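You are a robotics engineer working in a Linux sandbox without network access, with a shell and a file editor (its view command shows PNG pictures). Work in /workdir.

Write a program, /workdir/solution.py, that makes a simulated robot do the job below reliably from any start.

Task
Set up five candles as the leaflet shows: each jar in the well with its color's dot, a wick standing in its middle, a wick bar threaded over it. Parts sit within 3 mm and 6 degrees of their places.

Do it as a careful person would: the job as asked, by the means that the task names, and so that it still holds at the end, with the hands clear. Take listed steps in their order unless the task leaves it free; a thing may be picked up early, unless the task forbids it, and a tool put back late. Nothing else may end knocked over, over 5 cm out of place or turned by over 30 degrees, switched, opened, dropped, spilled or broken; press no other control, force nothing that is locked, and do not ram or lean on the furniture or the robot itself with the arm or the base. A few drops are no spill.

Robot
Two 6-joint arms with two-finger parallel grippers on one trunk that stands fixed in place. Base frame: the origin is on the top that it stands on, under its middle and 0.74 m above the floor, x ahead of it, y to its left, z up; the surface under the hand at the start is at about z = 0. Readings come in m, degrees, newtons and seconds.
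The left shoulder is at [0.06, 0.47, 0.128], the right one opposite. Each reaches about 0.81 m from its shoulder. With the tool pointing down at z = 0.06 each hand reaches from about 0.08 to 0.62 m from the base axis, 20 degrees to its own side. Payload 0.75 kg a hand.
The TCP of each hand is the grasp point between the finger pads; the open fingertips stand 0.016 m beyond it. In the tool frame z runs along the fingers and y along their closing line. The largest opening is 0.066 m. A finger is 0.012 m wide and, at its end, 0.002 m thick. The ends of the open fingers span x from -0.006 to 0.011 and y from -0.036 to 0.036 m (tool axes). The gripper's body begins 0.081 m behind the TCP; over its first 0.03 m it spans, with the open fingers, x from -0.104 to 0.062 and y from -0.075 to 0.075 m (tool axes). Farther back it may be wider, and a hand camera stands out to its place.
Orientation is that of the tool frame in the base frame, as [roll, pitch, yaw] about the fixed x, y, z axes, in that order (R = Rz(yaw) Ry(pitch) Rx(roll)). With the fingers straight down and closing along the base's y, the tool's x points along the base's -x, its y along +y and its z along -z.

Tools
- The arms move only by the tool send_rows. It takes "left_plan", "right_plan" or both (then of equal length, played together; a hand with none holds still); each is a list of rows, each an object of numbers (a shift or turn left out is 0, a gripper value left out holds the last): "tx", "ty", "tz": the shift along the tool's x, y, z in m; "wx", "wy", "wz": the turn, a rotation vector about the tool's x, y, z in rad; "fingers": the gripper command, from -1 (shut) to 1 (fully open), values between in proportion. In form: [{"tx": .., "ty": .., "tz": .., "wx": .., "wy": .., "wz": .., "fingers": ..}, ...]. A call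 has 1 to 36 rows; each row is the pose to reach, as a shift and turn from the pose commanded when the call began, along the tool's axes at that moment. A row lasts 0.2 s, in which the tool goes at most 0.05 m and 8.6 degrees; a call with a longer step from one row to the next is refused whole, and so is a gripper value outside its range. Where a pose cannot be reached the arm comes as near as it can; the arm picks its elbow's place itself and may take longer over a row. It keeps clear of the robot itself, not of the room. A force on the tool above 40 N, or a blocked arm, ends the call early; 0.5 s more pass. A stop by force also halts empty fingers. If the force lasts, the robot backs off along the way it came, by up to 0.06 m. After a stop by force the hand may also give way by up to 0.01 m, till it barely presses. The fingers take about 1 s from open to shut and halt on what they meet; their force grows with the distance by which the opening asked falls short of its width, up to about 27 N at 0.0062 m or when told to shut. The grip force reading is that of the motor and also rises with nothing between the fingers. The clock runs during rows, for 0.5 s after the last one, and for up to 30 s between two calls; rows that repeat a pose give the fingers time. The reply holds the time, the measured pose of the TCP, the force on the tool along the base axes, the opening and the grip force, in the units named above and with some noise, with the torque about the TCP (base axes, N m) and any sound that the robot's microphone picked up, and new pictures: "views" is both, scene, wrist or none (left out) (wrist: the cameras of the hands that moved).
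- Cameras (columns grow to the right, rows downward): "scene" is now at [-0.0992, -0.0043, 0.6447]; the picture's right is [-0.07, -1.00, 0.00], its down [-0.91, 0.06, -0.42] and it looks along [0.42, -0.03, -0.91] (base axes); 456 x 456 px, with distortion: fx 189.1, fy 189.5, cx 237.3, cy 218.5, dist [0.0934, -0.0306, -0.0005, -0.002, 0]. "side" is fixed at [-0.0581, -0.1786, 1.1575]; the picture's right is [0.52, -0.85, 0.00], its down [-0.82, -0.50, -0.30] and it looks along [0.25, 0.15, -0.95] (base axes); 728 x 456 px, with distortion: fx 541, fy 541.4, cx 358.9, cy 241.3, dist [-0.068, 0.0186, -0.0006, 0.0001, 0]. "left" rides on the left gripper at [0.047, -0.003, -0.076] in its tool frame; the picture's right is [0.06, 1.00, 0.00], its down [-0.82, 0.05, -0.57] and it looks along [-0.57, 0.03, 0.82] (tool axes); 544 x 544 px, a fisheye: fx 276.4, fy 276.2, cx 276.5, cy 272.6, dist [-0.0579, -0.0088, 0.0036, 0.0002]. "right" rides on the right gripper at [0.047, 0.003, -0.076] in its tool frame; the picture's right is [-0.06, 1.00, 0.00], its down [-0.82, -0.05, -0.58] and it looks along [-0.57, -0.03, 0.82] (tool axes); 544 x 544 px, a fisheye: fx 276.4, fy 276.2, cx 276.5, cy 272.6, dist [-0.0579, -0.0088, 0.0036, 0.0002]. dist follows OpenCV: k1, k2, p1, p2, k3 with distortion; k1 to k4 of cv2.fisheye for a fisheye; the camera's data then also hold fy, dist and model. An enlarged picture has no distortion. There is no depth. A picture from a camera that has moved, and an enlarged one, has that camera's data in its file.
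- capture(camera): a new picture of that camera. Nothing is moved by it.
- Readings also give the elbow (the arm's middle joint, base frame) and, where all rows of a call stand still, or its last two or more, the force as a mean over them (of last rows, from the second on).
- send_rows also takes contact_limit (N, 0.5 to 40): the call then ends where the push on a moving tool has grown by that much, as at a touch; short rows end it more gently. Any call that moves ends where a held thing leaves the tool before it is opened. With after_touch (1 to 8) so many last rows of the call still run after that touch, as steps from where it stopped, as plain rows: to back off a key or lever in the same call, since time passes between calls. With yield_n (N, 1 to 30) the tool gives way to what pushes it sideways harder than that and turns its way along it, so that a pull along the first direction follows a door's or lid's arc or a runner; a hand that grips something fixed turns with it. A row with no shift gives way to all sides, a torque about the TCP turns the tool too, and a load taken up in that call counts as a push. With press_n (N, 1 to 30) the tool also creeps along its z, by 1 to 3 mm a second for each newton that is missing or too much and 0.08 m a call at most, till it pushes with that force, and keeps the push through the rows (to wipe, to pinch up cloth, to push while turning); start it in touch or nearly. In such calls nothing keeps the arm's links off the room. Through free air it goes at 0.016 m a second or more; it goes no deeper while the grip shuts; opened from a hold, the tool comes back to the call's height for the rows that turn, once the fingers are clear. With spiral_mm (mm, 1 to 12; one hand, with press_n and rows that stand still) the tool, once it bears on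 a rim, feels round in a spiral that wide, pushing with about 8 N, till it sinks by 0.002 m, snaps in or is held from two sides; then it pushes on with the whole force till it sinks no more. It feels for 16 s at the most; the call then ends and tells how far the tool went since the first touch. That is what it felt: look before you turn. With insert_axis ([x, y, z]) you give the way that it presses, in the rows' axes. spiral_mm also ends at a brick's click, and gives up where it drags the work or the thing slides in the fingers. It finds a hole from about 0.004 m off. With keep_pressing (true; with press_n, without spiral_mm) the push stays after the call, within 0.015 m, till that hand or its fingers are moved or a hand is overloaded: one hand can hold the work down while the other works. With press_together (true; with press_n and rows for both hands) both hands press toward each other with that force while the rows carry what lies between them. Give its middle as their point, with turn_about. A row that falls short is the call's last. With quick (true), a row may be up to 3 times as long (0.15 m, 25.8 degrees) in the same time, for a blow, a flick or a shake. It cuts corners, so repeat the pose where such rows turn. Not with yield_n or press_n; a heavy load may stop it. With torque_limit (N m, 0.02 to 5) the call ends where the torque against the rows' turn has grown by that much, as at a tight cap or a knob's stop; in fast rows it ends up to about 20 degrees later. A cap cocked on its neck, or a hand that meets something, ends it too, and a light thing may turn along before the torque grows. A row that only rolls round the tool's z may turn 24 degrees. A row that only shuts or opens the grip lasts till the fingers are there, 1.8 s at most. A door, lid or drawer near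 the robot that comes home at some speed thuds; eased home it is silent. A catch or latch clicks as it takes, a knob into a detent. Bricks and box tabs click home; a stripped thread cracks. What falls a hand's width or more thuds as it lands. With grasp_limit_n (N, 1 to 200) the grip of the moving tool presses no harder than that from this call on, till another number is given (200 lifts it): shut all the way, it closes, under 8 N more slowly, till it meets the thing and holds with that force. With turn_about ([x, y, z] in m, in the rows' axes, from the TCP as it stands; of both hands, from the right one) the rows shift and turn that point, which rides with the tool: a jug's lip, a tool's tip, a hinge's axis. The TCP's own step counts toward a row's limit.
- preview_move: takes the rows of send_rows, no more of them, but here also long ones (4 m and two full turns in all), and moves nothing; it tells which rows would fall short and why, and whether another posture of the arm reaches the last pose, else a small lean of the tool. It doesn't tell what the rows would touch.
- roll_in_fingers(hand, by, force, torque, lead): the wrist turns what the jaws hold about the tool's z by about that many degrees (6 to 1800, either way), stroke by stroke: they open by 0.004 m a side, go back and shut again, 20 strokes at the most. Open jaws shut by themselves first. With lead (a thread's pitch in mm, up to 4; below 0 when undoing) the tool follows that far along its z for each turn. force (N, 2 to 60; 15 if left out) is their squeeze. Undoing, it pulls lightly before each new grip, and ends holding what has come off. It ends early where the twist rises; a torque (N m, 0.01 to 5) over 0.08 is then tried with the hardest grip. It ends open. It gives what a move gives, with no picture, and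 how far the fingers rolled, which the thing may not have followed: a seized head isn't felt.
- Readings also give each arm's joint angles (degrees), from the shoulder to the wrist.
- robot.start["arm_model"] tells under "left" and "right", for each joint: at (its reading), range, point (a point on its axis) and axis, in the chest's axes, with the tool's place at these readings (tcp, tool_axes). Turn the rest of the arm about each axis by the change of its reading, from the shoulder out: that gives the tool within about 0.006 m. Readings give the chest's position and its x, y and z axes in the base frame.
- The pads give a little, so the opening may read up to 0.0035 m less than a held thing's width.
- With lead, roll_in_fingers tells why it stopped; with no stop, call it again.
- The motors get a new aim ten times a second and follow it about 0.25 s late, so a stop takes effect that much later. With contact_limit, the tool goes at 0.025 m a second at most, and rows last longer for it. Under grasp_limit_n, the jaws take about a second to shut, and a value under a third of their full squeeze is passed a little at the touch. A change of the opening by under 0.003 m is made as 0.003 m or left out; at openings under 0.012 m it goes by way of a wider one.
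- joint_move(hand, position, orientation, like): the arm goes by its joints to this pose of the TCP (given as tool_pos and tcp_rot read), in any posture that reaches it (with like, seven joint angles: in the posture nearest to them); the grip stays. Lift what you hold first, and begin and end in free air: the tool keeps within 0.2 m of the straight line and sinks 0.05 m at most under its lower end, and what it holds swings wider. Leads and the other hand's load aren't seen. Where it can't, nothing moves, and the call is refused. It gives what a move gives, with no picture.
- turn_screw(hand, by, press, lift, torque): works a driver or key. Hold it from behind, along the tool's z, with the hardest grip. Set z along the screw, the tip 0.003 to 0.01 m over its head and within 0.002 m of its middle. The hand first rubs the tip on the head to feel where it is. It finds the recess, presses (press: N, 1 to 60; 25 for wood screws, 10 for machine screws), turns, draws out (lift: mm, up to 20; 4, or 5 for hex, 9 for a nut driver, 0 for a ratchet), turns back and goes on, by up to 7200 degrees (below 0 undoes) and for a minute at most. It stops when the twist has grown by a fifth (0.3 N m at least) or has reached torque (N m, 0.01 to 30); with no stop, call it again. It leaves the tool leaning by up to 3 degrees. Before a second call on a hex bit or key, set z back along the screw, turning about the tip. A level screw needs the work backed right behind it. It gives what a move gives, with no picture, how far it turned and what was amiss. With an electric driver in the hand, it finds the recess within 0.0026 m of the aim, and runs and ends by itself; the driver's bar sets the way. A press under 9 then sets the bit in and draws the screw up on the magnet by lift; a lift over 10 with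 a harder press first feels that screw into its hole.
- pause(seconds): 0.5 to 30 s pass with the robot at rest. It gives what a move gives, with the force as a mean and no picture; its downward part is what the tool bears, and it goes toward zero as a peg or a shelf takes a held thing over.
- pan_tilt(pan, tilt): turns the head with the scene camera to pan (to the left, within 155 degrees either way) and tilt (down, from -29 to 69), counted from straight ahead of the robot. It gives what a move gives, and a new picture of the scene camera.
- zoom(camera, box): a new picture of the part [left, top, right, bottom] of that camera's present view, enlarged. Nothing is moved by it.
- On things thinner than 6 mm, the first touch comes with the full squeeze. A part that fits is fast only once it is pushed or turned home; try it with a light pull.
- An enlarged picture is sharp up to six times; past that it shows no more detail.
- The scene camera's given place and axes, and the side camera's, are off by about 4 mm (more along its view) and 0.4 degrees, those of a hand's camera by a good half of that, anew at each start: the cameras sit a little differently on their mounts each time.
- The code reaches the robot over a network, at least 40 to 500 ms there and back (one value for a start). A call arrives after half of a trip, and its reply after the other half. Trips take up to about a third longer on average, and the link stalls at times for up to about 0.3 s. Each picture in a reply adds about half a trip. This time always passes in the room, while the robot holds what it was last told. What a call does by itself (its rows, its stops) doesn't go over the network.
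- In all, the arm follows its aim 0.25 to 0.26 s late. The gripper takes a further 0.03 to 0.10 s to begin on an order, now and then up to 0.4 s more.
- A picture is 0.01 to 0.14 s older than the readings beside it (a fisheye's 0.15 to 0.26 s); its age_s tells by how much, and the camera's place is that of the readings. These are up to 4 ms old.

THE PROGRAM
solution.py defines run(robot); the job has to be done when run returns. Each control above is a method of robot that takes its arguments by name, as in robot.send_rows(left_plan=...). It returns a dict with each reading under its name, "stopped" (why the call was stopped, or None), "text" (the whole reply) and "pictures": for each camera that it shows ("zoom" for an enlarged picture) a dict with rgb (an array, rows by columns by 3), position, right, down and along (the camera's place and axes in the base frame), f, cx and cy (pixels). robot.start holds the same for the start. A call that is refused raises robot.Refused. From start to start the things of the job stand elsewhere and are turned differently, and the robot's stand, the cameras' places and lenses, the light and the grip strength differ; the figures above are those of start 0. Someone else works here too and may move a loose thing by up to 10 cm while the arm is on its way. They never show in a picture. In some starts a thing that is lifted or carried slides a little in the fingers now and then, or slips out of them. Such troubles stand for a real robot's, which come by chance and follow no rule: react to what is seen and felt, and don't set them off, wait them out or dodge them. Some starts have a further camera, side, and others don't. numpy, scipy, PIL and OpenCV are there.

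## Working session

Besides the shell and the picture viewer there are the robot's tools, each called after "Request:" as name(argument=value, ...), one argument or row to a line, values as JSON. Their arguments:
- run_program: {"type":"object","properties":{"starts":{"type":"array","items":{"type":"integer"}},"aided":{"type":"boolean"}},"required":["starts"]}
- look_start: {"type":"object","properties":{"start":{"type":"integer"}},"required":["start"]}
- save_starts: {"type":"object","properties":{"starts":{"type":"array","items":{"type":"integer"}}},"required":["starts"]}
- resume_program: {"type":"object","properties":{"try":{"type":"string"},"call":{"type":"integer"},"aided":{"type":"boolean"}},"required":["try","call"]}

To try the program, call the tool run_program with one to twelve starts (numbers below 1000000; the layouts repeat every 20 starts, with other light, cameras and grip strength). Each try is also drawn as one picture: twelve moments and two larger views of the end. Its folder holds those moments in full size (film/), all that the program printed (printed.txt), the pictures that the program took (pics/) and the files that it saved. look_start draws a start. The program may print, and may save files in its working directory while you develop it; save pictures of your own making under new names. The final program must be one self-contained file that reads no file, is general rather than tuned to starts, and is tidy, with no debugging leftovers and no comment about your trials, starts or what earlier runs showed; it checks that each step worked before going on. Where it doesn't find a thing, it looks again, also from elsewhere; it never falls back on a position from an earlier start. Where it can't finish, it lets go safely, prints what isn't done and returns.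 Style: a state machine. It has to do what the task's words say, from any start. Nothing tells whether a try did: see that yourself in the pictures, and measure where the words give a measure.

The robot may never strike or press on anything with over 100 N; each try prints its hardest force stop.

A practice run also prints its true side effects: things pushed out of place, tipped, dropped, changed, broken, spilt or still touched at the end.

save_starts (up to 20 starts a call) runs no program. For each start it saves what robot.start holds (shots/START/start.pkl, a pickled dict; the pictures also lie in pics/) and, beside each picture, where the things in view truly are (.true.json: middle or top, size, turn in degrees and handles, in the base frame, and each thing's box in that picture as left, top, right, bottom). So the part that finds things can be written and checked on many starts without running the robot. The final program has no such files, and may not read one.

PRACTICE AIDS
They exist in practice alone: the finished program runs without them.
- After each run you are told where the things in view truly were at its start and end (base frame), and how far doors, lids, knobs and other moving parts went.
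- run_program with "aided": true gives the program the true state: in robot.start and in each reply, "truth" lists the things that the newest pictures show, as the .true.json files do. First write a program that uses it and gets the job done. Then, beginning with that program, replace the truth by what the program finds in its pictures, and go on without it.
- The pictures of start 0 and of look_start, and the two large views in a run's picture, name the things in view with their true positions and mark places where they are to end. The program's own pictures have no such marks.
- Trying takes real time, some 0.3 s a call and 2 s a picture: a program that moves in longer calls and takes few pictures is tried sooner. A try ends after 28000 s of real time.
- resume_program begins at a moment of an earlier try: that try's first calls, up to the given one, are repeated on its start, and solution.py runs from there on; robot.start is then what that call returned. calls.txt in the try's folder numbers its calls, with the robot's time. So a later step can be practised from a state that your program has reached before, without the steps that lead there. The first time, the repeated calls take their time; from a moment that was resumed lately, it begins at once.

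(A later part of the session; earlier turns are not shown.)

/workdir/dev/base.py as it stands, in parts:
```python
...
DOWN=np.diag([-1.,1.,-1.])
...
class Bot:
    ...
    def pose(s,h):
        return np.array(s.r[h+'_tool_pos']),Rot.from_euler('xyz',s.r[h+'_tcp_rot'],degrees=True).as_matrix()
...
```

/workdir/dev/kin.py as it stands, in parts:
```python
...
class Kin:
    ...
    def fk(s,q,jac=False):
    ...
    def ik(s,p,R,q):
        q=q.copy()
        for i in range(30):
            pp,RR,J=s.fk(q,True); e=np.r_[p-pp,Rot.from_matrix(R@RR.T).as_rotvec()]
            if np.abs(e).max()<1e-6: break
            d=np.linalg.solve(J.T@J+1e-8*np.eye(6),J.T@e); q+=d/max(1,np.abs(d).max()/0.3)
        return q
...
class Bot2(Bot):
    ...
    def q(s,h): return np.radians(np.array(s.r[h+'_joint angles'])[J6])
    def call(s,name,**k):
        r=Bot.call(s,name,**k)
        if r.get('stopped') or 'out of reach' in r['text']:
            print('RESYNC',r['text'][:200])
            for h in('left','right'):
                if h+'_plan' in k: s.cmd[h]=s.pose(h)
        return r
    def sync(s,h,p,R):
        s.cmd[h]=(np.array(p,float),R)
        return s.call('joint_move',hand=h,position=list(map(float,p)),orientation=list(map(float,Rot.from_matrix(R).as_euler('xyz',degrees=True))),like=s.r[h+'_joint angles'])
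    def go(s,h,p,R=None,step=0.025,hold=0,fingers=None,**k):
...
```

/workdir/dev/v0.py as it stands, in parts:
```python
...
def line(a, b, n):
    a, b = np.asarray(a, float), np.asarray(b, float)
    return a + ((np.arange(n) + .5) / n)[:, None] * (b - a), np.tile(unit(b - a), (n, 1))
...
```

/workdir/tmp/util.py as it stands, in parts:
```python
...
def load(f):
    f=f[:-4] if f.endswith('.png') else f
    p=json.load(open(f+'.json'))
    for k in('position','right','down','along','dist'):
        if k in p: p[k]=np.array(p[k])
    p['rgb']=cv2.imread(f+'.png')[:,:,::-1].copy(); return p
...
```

```bash
cd /workdir; cat dev/base.py dev/kin.py > solution.py; cat >> solution.py <<'E'
def run(robot):
    b=Bot2(robot); K=b.K
    park={'left':[0.25,0.42,0.25],'right':[0.25,-0.45,0.25]}
    for h in park:
        p=b.pose(h)[0]; b.go(h,[min(p[0],0.3),p[1],max(p[2],0.25)],DOWN); b.go(h,park[h],DOWN); b.sync(h,np.array(park[h])+[0,0,0.01],DOWN)
    h='right'; k=K[h]; D=[]
    def rows(qs,tag):
        p0,R0=b.cmd[h]; path=[k.fk(q) for q in qs]
        rr=[dict(zip(('tx','ty','tz','wx','wy','wz'),map(float,np.r_[R0.T@(a-p0),Rot.from_matrix(R0.T@c).as_rotvec()]))) for a,c in path]
        b.cmd[h]=path[-1]; b.call('send_rows',right_plan=rr)
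        D.append((tag,b.r['t'],np.degrees(qs),np.degrees(k.ik(*b.pose(h),b.q(h))),b.r['right_force']))
    for P in ([0.23,-0.05,0.15],[0.22,-0.3,0.15]):
        b.go(h,P,DOWN,hold=3); q0=k.ik(np.array(P),DOWN,b.q(h))
        amp=np.radians([0.7,2.0,1.4,2.0,0.9,0.9])
        for i in range(6): rows([q0],'idle')
        for u in list(np.arange(0,1.001,1/12))+[1]*3+list(np.arange(1,-1.001,-1/12))+[-1]*3+list(np.arange(-1,1.001,1/12))+list(np.arange(1,-.001,-1/4)):
            rows([q0+amp*u],'stair')
        for j in (0,1,2,4):
            for sg in (1,-1,1):
                for u in (0.4,0.55,0.7,0.85,1.0,1.15,1.3):
                    d=np.zeros(6); d[j]=amp[j]*u*sg
                    qm=np.radians(D[-1][3]); mid=np.radians([0,-1.2 if P[1]>-.1 else -0.4,-0.35,0,0,0])
                    rows([qm+mid+d,qm+mid+d,qm+mid],'pulse%d'%j)
    pickle.dump(D,open('fr.pkl','wb'))
E
```

```text
(no output)
```

Request:
run_program(
  starts=[0,1],
)

```text
start 0: the program ran to its end; ended at 335 s after 336 calls; force stops 0; side effects: none; picture: runs/007_start0/film.png
truly, at the start (base frame, m): red candle jar middle [0.394, -0.389, 0.031], turned 82.0 degrees; waxed wick middle [0.314, -0.097, 0.051], turned -86.0 degrees; wick bar middle [0.412, -0.128, 0.008], turned -133.0 degrees; yellow candle jar middle [0.334, -0.512, 0.031], turned 169.0 degrees; waxed wick middle [0.317, -0.137, 0.051], turned -86.0 degrees; wick bar middle [0.022, 0.228, 0.008], turned 32.0 degrees; green candle jar middle [0.16, 0.364, 0.031], turned -16.0 degrees; waxed wick middle [0.32, -0.177, 0.051], turned -86.0 degrees; wick bar middle [0.304, 0.117, 0.008], turned 100.0 degrees; blue candle jar middle [0.253, 0.213, 0.031], turned -61.0 degrees; waxed wick middle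 [0.323, -0.216, 0.051], turned -86.0 degrees; wick bar middle [0.379, 0.242, 0.008], turned 27.0 degrees; purple candle jar middle [0.437, 0.342, 0.031], turned 29.0 degrees; waxed wick middle [0.326, -0.256, 0.051], turned -86.0 degrees; wick bar middle [0.403, 0.029, 0.008], turned -59.0 degrees; leaflet middle [0.553, -0.418, 0.133], turned -92.0 degrees
truly, at the end (base frame, m): red candle jar middle [0.394, -0.389, 0.031], turned 82.0 degrees; waxed wick middle [0.314, -0.097, 0.051], turned -86.0 degrees; wick bar middle [0.412, -0.128, 0.008], turned -133.0 degrees; yellow candle jar middle [0.334, -0.512, 0.031], turned 169.0 degrees; waxed wick middle [0.317, -0.137, 0.051], turned -86.0 degrees; wick bar middle [0.022, 0.228, 0.008], turned 32.0 degrees; green candle jar middle [0.16, 0.364, 0.031], turned -16.0 degrees; waxed wick middle [0.32, -0.177, 0.051], turned -86.0 degrees; wick bar middle [0.304, 0.117, 0.008], turned 100.0 degrees; blue candle jar middle [0.253, 0.213, 0.031], turned -61.0 degrees; waxed wick middle [0.323, -0.216, 0.051], turned -86.0 degrees; wick bar middle [0.379, 0.242, 0.008], turned 27.0 degrees; purple candle jar middle [0.437, 0.342, 0.031], turned 29.0 degrees; waxed wick middle [0.326, -0.256, 0.051], turned -86.0 degrees; wick bar middle [0.403, 0.029, 0.008], turned -59.0 degrees; wick holder middle [0.32, -0.177, 0.006], turned -86.0 degrees

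start 1: the program ran to its end; ended at 338 s after 336 calls; force stops 0; side effects: none; picture: runs/007_start1/film.png
truly, at the start (base frame, m): red candle jar middle [0.377, -0.425, 0.031], turned -48.0 degrees; waxed wick middle [0.381, -0.182, 0.051], turned -85.0 degrees; wick bar middle [0.376, 0.067, 0.008], turned 87.0 degrees; yellow candle jar middle [0.264, -0.506, 0.031], turned -89.0 degrees; waxed wick middle [0.384, -0.222, 0.051], turned -85.0 degrees; wick bar middle [0.366, -0.055, 0.008], turned 163.0 degrees; green candle jar middle [0.103, 0.248, 0.031], turned 80.0 degrees; waxed wick middle [0.387, -0.262, 0.051], turned -85.0 degrees; wick bar middle [0.381, -0.001, 0.008], turned 1.0 degrees; blue candle jar middle [0.358, 0.198, 0.031], turned -89.0 degrees; waxed wick middle [0.391, -0.302, 0.051], turned -85.0 degrees; wick bar middle [0.48, -0.114, 0.008], turned -64.0 degrees; purple candle jar middle [0.299, 0.322, 0.031], turned -76.0 degrees; waxed wick middle [0.394, -0.342, 0.051], turned -85.0 degrees; wick bar middle [0.494, 0.005, 0.008], turned -84.0 degrees; pouring slate middle [0.254, -0.1, 0.009], turned -90.0 degrees
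truly, at the end (base frame, m): red candle jar middle [0.377, -0.425, 0.031], turned -48.0 degrees; waxed wick middle [0.381, -0.182, 0.051], turned -85.0 degrees; wick bar middle [0.376, 0.067, 0.008], turned 87.0 degrees; yellow candle jar middle [0.264, -0.506, 0.031], turned -89.0 degrees; waxed wick middle [0.384, -0.222, 0.051], turned -85.0 degrees; wick bar middle [0.366, -0.055, 0.008], turned 163.0 degrees; green candle jar middle [0.103, 0.248, 0.031], turned 80.0 degrees; waxed wick middle [0.387, -0.262, 0.051], turned -85.0 degrees; wick bar middle [0.381, -0.001, 0.008], turned 1.0 degrees; blue candle jar middle [0.358, 0.198, 0.031], turned -89.0 degrees; waxed wick middle [0.391, -0.302, 0.051], turned -85.0 degrees; wick bar middle [0.48, -0.114, 0.008], turned -64.0 degrees; purple candle jar middle [0.299, 0.322, 0.031], turned -76.0 degrees; waxed wick middle [0.394, -0.342, 0.051], turned -85.0 degrees; wick bar middle [0.494, 0.005, 0.008], turned -84.0 degrees; wick holder middle [0.387, -0.262, 0.006], turned -85.0 degrees
```

```bash
cd /workdir/tmp; python3 -c "import matplotlib; print(matplotlib.__version__)"; ls ../runs
```

```text
002_start3
003_start0
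004_start0
005_start0
005_start1
005_start19
006_start0
006_start1
006_start12
006_start19
006_start6
006_start8
007_start0
007_start1
Traceback (most recent call last):
  File "<string>", line 1, in <module>
    import matplotlib; print(matplotlib.__version__)
    ^^^^^^^^^^^^^^^^^
ModuleNotFoundError: No module named 'matplotlib'
```

```bash
cd /workdir/tmp; cat > plot.py <<'E'
import cv2,numpy as np
COL=[(200,0,0),(0,0,220),(0,150,0),(0,140,220),(180,0,180),(0,0,0)]
def panel(series,w=950,h=260,title='',marks=True):
    im=np.full((h,w,3),255,np.uint8)
    xs=np.concatenate([np.asarray(s[0],float) for s in series]); ys=np.concatenate([np.asarray(s[1],float) for s in series])
    x0,x1,y0,y1=xs.min(),xs.max()+1e-9,ys.min(),ys.max()+1e-9
    f=lambda x,y:(int(45+(x-x0)/(x1-x0)*(w-55)),int(h-18-(y-y0)/(y1-y0)*(h-30)))
    def ticks(a,b,n):
        st=10**np.floor(np.log10((b-a)/n)); st*=min((m for m in(1,2,5,10) if (b-a)/(st*m)<=n)); return np.arange(np.ceil(a/st),b/st)*st
    for y in ticks(y0,y1,10): cv2.line(im,f(x0,y),f(x1,y),(225,225,225)); cv2.putText(im,f'{y:.3g}',(0,f(x0,y)[1]+4),0,.38,(0,0,0))
    for x in ticks(x0,x1,12): cv2.line(im,f(x,y0),f(x,y1),(225,225,225)); cv2.putText(im,f'{x:.3g}',(f(x,y0)[0]-8,h-4),0,.38,(0,0,0))
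    for c,s in zip(COL*5,series):
        p=[f(a,b) for a,b in zip(s[0],s[1])]
        if len(s)<3:
            for a,b in zip(p,p[1:]): cv2.line(im,a,b,c,1,cv2.LINE_AA)
        if marks:
            for a in p: cv2.circle(im,a,2,c,-1)
    cv2.putText(im,title,(50,14),0,.5,(0,0,0)); return im
def sheet(panels,cols,out):
    while len(panels)%cols: panels.append(np.full_like(panels[0],255))
    cv2.imwrite(out,np.vstack([np.hstack(panels[i:i+cols]) for i in range(0,len(panels),cols)]))
E
cat > m8.py <<'E'
import pickle,numpy as np
from plot import *
D=pickle.load(open('/workdir/runs/007_start0/fr.pkl','rb')); n=len(D)//2
P=[]
for j in range(6):
  for part in (D[:n],D[n:]):
    d=[x for x in part if x[0] in('idle','stair')]; c=np.array([x[2][-1][j] for x in d]); q=np.array([x[3][j] for x in d]); t=np.arange(len(d))
    P.append(panel([(t,c-c[0]),(t,q-c[0]),(t,c-q)],title=f'joint {j}: cmd blue, q red, cmd-q green'))
sheet(P,2,'a.png')
np.set_printoptions(precision=2,suppress=True,linewidth=220)
for part in (D[:n],D[n:]):
  for j in (0,1,2,4):
    ii=[i for i,x in enumerate(part) if x[0]=='pulse%d'%j]
    print(j,'amp',np.array([part[i][2][0][j]-part[i-1][3][j] for i in ii])); print('  dq ',np.array([part[i][3][j]-part[i-1][3][j] for i in ii]))
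E
python3 m8.py
```

```text
0 amp [ 0.28  0.39  0.49  0.59  0.7   0.81  0.91 -0.28 -0.39 -0.49 -0.59 -0.7  -0.81 -0.91  0.28  0.39  0.49  0.59  0.7   0.8   0.91]
  dq  [ 0.11  0.08  0.1   0.14  0.24  0.22  0.2  -0.07 -0.19 -0.12 -0.19 -0.19 -0.17 -0.15  0.05  0.1   0.16  0.13  0.15  0.22  0.21]
1 amp [-0.4 -0.1  0.2  0.5  0.8  1.1  1.4 -2.  -2.3 -2.6 -2.9 -3.2 -3.5 -3.8 -0.4 -0.1  0.2  0.5  0.8  1.1  1.4]
  dq  [ 0.02 -0.    0.26  0.49  0.77  0.77  1.35 -0.07  0.03 -0.29 -0.28 -0.84 -0.89 -1.    0.09 -0.02  0.12  0.38  0.61  0.83  1.  ]
2 amp [ 0.21  0.42  0.63  0.84  1.05  1.26  1.47 -0.91 -1.12 -1.33 -1.54 -1.75 -1.96 -2.17  0.21  0.42  0.63  0.84  1.05  1.26  1.47]
  dq  [ 0.66  0.63  0.61  0.61  0.87  0.44  0.51 -0.08  0.02 -0.05 -0.43 -0.07  0.06 -0.19  0.62  0.76  0.44  0.54  0.66  0.33  0.58]
4 amp [ 0.36  0.49  0.63  0.77  0.9   1.04  1.17 -0.36 -0.49 -0.63 -0.77 -0.9  -1.03 -1.17  0.36  0.49  0.63  0.77  0.9   1.03  1.17]
  dq  [ 0.32 -0.02  0.2   0.31  0.36  0.19 -0.03 -0.36 -0.43 -0.55 -0.26 -0.58 -0.72 -0.64 -0.02  0.01  0.24  0.29  0.34  0.36  0.1 ]
0 amp [ 0.28  0.39  0.49  0.59  0.7   0.81  0.91 -0.28 -0.38 -0.49 -0.59 -0.7  -0.8  -0.91  0.28  0.39  0.49  0.59  0.7   0.8   0.91]
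  dq  [ 0.1  -0.01  0.04 -0.14 -0.01  0.    0.02 -0.25 -0.42 -0.19 -0.14 -0.44 -0.06 -0.38 -0.07 -0.03  0.2   0.2  -0.18 -0.07  0.14]
1 amp [ 0.4  0.7  1.   1.3  1.6  1.9  2.2 -1.2 -1.5 -1.8 -2.1 -2.4 -2.7 -3.   0.4  0.7  1.   1.3  1.6  1.9  2.2]
  dq  [ 0.12  0.1   0.64  0.62  0.94  0.73  0.91 -0.03 -0.3  -0.4  -0.64 -0.94 -0.72 -0.79  0.09  0.17  0.5   0.67  1.06  0.9   1.02]
2 amp [ 0.21  0.42  0.63  0.84  1.05  1.26  1.47 -0.91 -1.12 -1.33 -1.54 -1.75 -1.96 -2.17  0.21  0.42  0.63  0.84  1.05  1.26  1.47]
  dq  [ 0.19  0.26  0.61  0.59  0.7   0.57  0.51 -0.13 -0.27 -0.19 -0.37 -0.39 -0.26 -0.29  0.16  0.19  0.42  0.56  0.47  0.48  0.78]
4 amp [ 0.36  0.5   0.63  0.77  0.9   1.04  1.17 -0.36 -0.49 -0.63 -0.77 -0.9  -1.03 -1.17  0.36  0.49  0.63  0.77  0.9   1.03  1.17]
  dq  [ 0.08  0.18  0.32  0.35  0.26  0.32  0.49 -0.09 -0.36 -0.54 -0.44 -0.2  -0.47 -0.28  0.    0.2  -0.02 -0.09  0.04  0.08  0.08]
```

View /workdir/tmp/a.png

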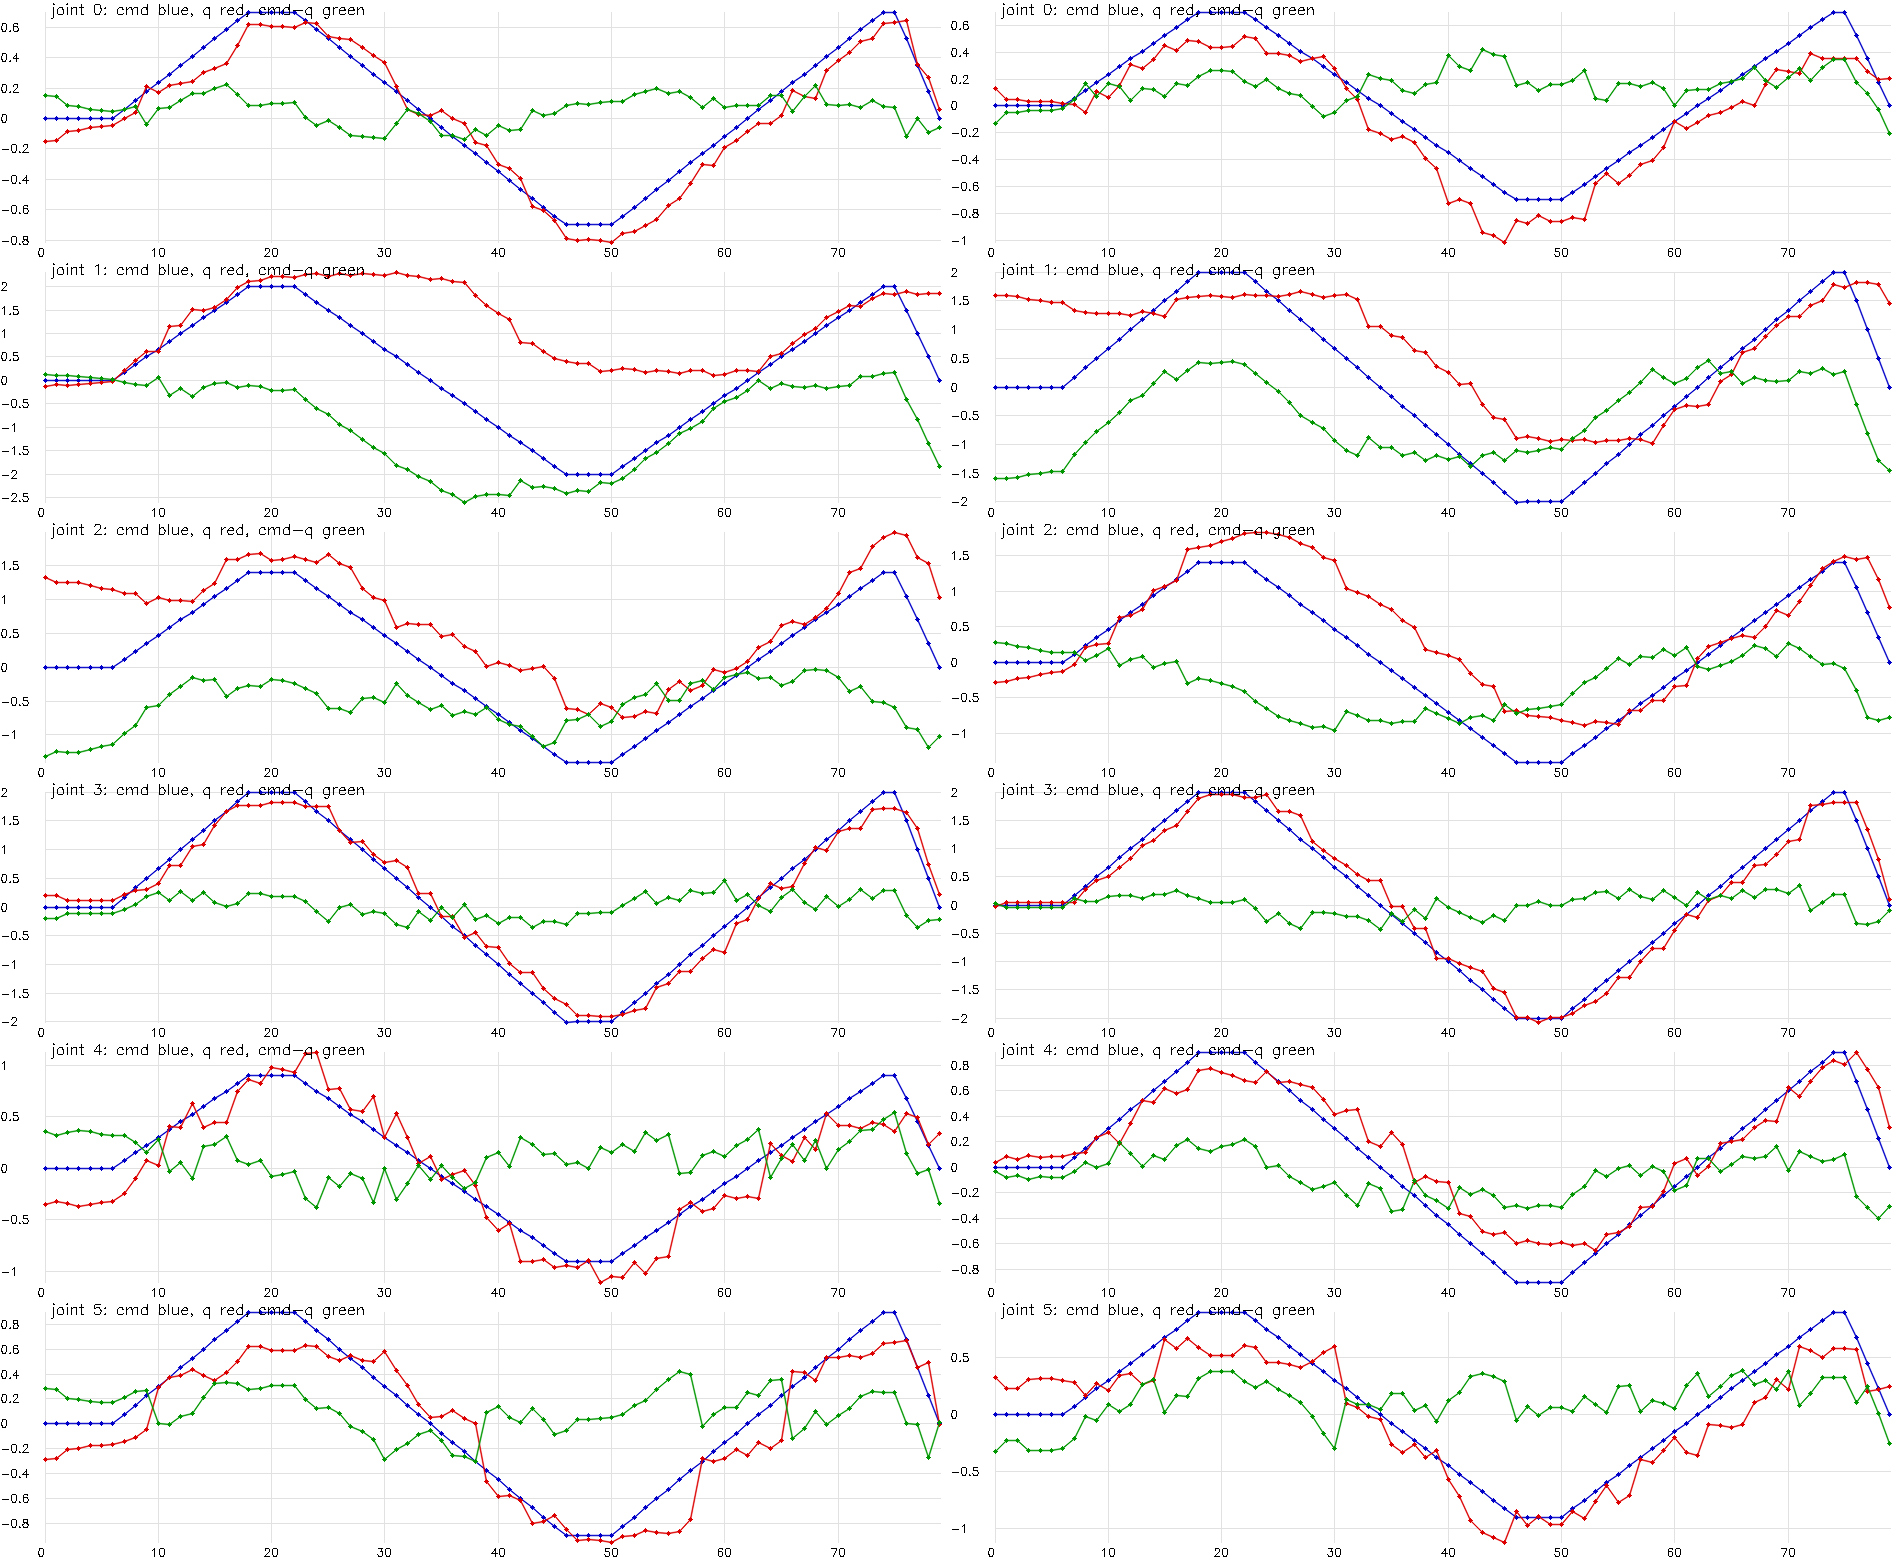

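```bash
cd /workdir; cat dev/base.py dev/kin.py > solution.py; cat >> solution.py <<'E'
def run(robot):
    b=Bot2(robot); K=b.K
    park={'left':[0.25,0.42,0.25],'right':[0.25,-0.45,0.25]}
    for h in park:
        p=b.pose(h)[0]; b.go(h,[min(p[0],0.3),p[1],max(p[2],0.25)],DOWN); b.go(h,park[h],DOWN); b.sync(h,np.array(park[h])+[0,0,0.01],DOWN)
    h='right'; k=K[h]; D=[]
    P=np.array([0.23,-0.2,0.15]); b.go(h,P,DOWN,hold=3)
    rad=P-[0.06,-0.47,0.15]; rad/=np.linalg.norm(rad); tan=np.array([-rad[1],rad[0],0])
    def rec(tag): D.append((tag,b.r['t'],b.cmd[h][0].copy(),b.pose(h)[0],np.degrees(k.ik(*b.cmd[h],b.q(h))),np.degrees(k.ik(*b.pose(h),b.q(h)))))
    def shift(d,n=1,hold=0,**kw):
        p,R=b.cmd[h]; t=R.T@d; b.cmd[h]=(p+d,R)
        b.call('send_rows',right_plan=[dict(tx=float(t[0]*min(i/n,1)),ty=float(t[1]*min(i/n,1)),tz=float(t[2]*min(i/n,1))) for i in range(1,n+hold+1)],**kw)
    for s in (0,0.02,0.1,0.3,1.0,3.0):
        for i in range(24): shift(np.array([0,0,s/1000*(-1)**i])); rec('z%g'%s)
    for s,n in ((0.1,1),(0.25,1),(0.5,1),(1,1),(1,10),(3,30)):
        for i in range(32): shift(tan*s/1000*(1 if i%32<16 else -1),n); rec('t%g/%d'%(s,n))
    for s,n in ((0.25,1),(1,1)):
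        for i in range(64): shift(rad*s/1000*(1 if i<32 else -1),n); rec('r%g/%d'%(s,n))
    pickle.dump(D,open('fr.pkl','wb'))
E
```

```text
(no output)
```

Request:
run_program(
  starts=[0],
)

```text
start 0: the program ran to its end; ended at 609 s after 471 calls; force stops 0; side effects: none; picture: runs/008_start0/film.png
truly, at the start (base frame, m): red candle jar middle [0.394, -0.389, 0.031], turned 82.0 degrees; waxed wick middle [0.314, -0.097, 0.051], turned -86.0 degrees; wick bar middle [0.412, -0.128, 0.008], turned -133.0 degrees; yellow candle jar middle [0.334, -0.512, 0.031], turned 169.0 degrees; waxed wick middle [0.317, -0.137, 0.051], turned -86.0 degrees; wick bar middle [0.022, 0.228, 0.008], turned 32.0 degrees; green candle jar middle [0.16, 0.364, 0.031], turned -16.0 degrees; waxed wick middle [0.32, -0.177, 0.051], turned -86.0 degrees; wick bar middle [0.304, 0.117, 0.008], turned 100.0 degrees; blue candle jar middle [0.253, 0.213, 0.031], turned -61.0 degrees; waxed wick middle [0.323, -0.216, 0.051], turned -86.0 degrees; wick bar middle [0.379, 0.242, 0.008], turned 27.0 degrees; purple candle jar middle [0.437, 0.342, 0.031], turned 29.0 degrees; waxed wick middle [0.326, -0.256, 0.051], turned -86.0 degrees; wick bar middle [0.403, 0.029, 0.008], turned -59.0 degrees; leaflet middle [0.553, -0.418, 0.133], turned -92.0 degrees
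truly, at the end (base frame, m): red candle jar middle [0.394, -0.389, 0.031], turned 82.0 degrees; waxed wick middle [0.314, -0.097, 0.051], turned -86.0 degrees; wick bar middle [0.412, -0.128, 0.008], turned -133.0 degrees; yellow candle jar middle [0.334, -0.512, 0.031], turned 169.0 degrees; waxed wick middle [0.317, -0.137, 0.051], turned -86.0 degrees; wick bar middle [0.022, 0.228, 0.008], turned 32.0 degrees; green candle jar middle [0.16, 0.364, 0.031], turned -16.0 degrees; waxed wick middle [0.32, -0.177, 0.051], turned -86.0 degrees; wick bar middle [0.304, 0.117, 0.008], turned 100.0 degrees; blue candle jar middle [0.253, 0.213, 0.031], turned -61.0 degrees; waxed wick middle [0.323, -0.216, 0.051], turned -86.0 degrees; wick bar middle [0.379, 0.242, 0.008], turned 27.0 degrees; purple candle jar middle [0.437, 0.342, 0.031], turned 29.0 degrees; waxed wick middle [0.326, -0.256, 0.051], turned -86.0 degrees; wick bar middle [0.403, 0.029, 0.008], turned -59.0 degrees; wick holder middle [0.32, -0.177, 0.006], turned -86.0 degrees
```

```bash
cd /workdir/tmp; cat > m9.py <<'E'
import pickle,numpy as np
from plot import *
D=pickle.load(open('/workdir/runs/008_start0/fr.pkl','rb'))
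P0=np.array([0.23,-0.2,0.15]); rad=P0-[0.06,-0.47,0.15]; rad/=np.linalg.norm(rad); tan=np.array([-rad[1],rad[0],0])
tags=list(dict.fromkeys(d[0] for d in D)); P=[]
d=[x for x in D if x[0][0]=='z']; t=np.arange(len(d)); 
P.append(panel([(t,[(x[3]-P0)@a*1000 for x in d]) for a in (tan,rad,np.array([0,0,1]))],title='z alternation 0,.02,.1,.3,1,3: tan,rad,z'))
P.append(panel([(t,[x[5][j]-d[0][5][j] for x in d]) for j in range(6)],title='joints'))
for g in tags:
    if g[0]=='z': continue
    d=[x for x in D if x[0]==g]; t=np.arange(len(d)); a=tan if g[0]=='t' else rad
    P.append(panel([(t,[(x[3]-x[2])@a*1000 for x in d]) for a in (tan,rad,np.array([0,0,1]))],title=g+' error tan,rad,z'))
sheet(P,2,'a.png')
E
python3 m9.py
```

```text
(no output)
```

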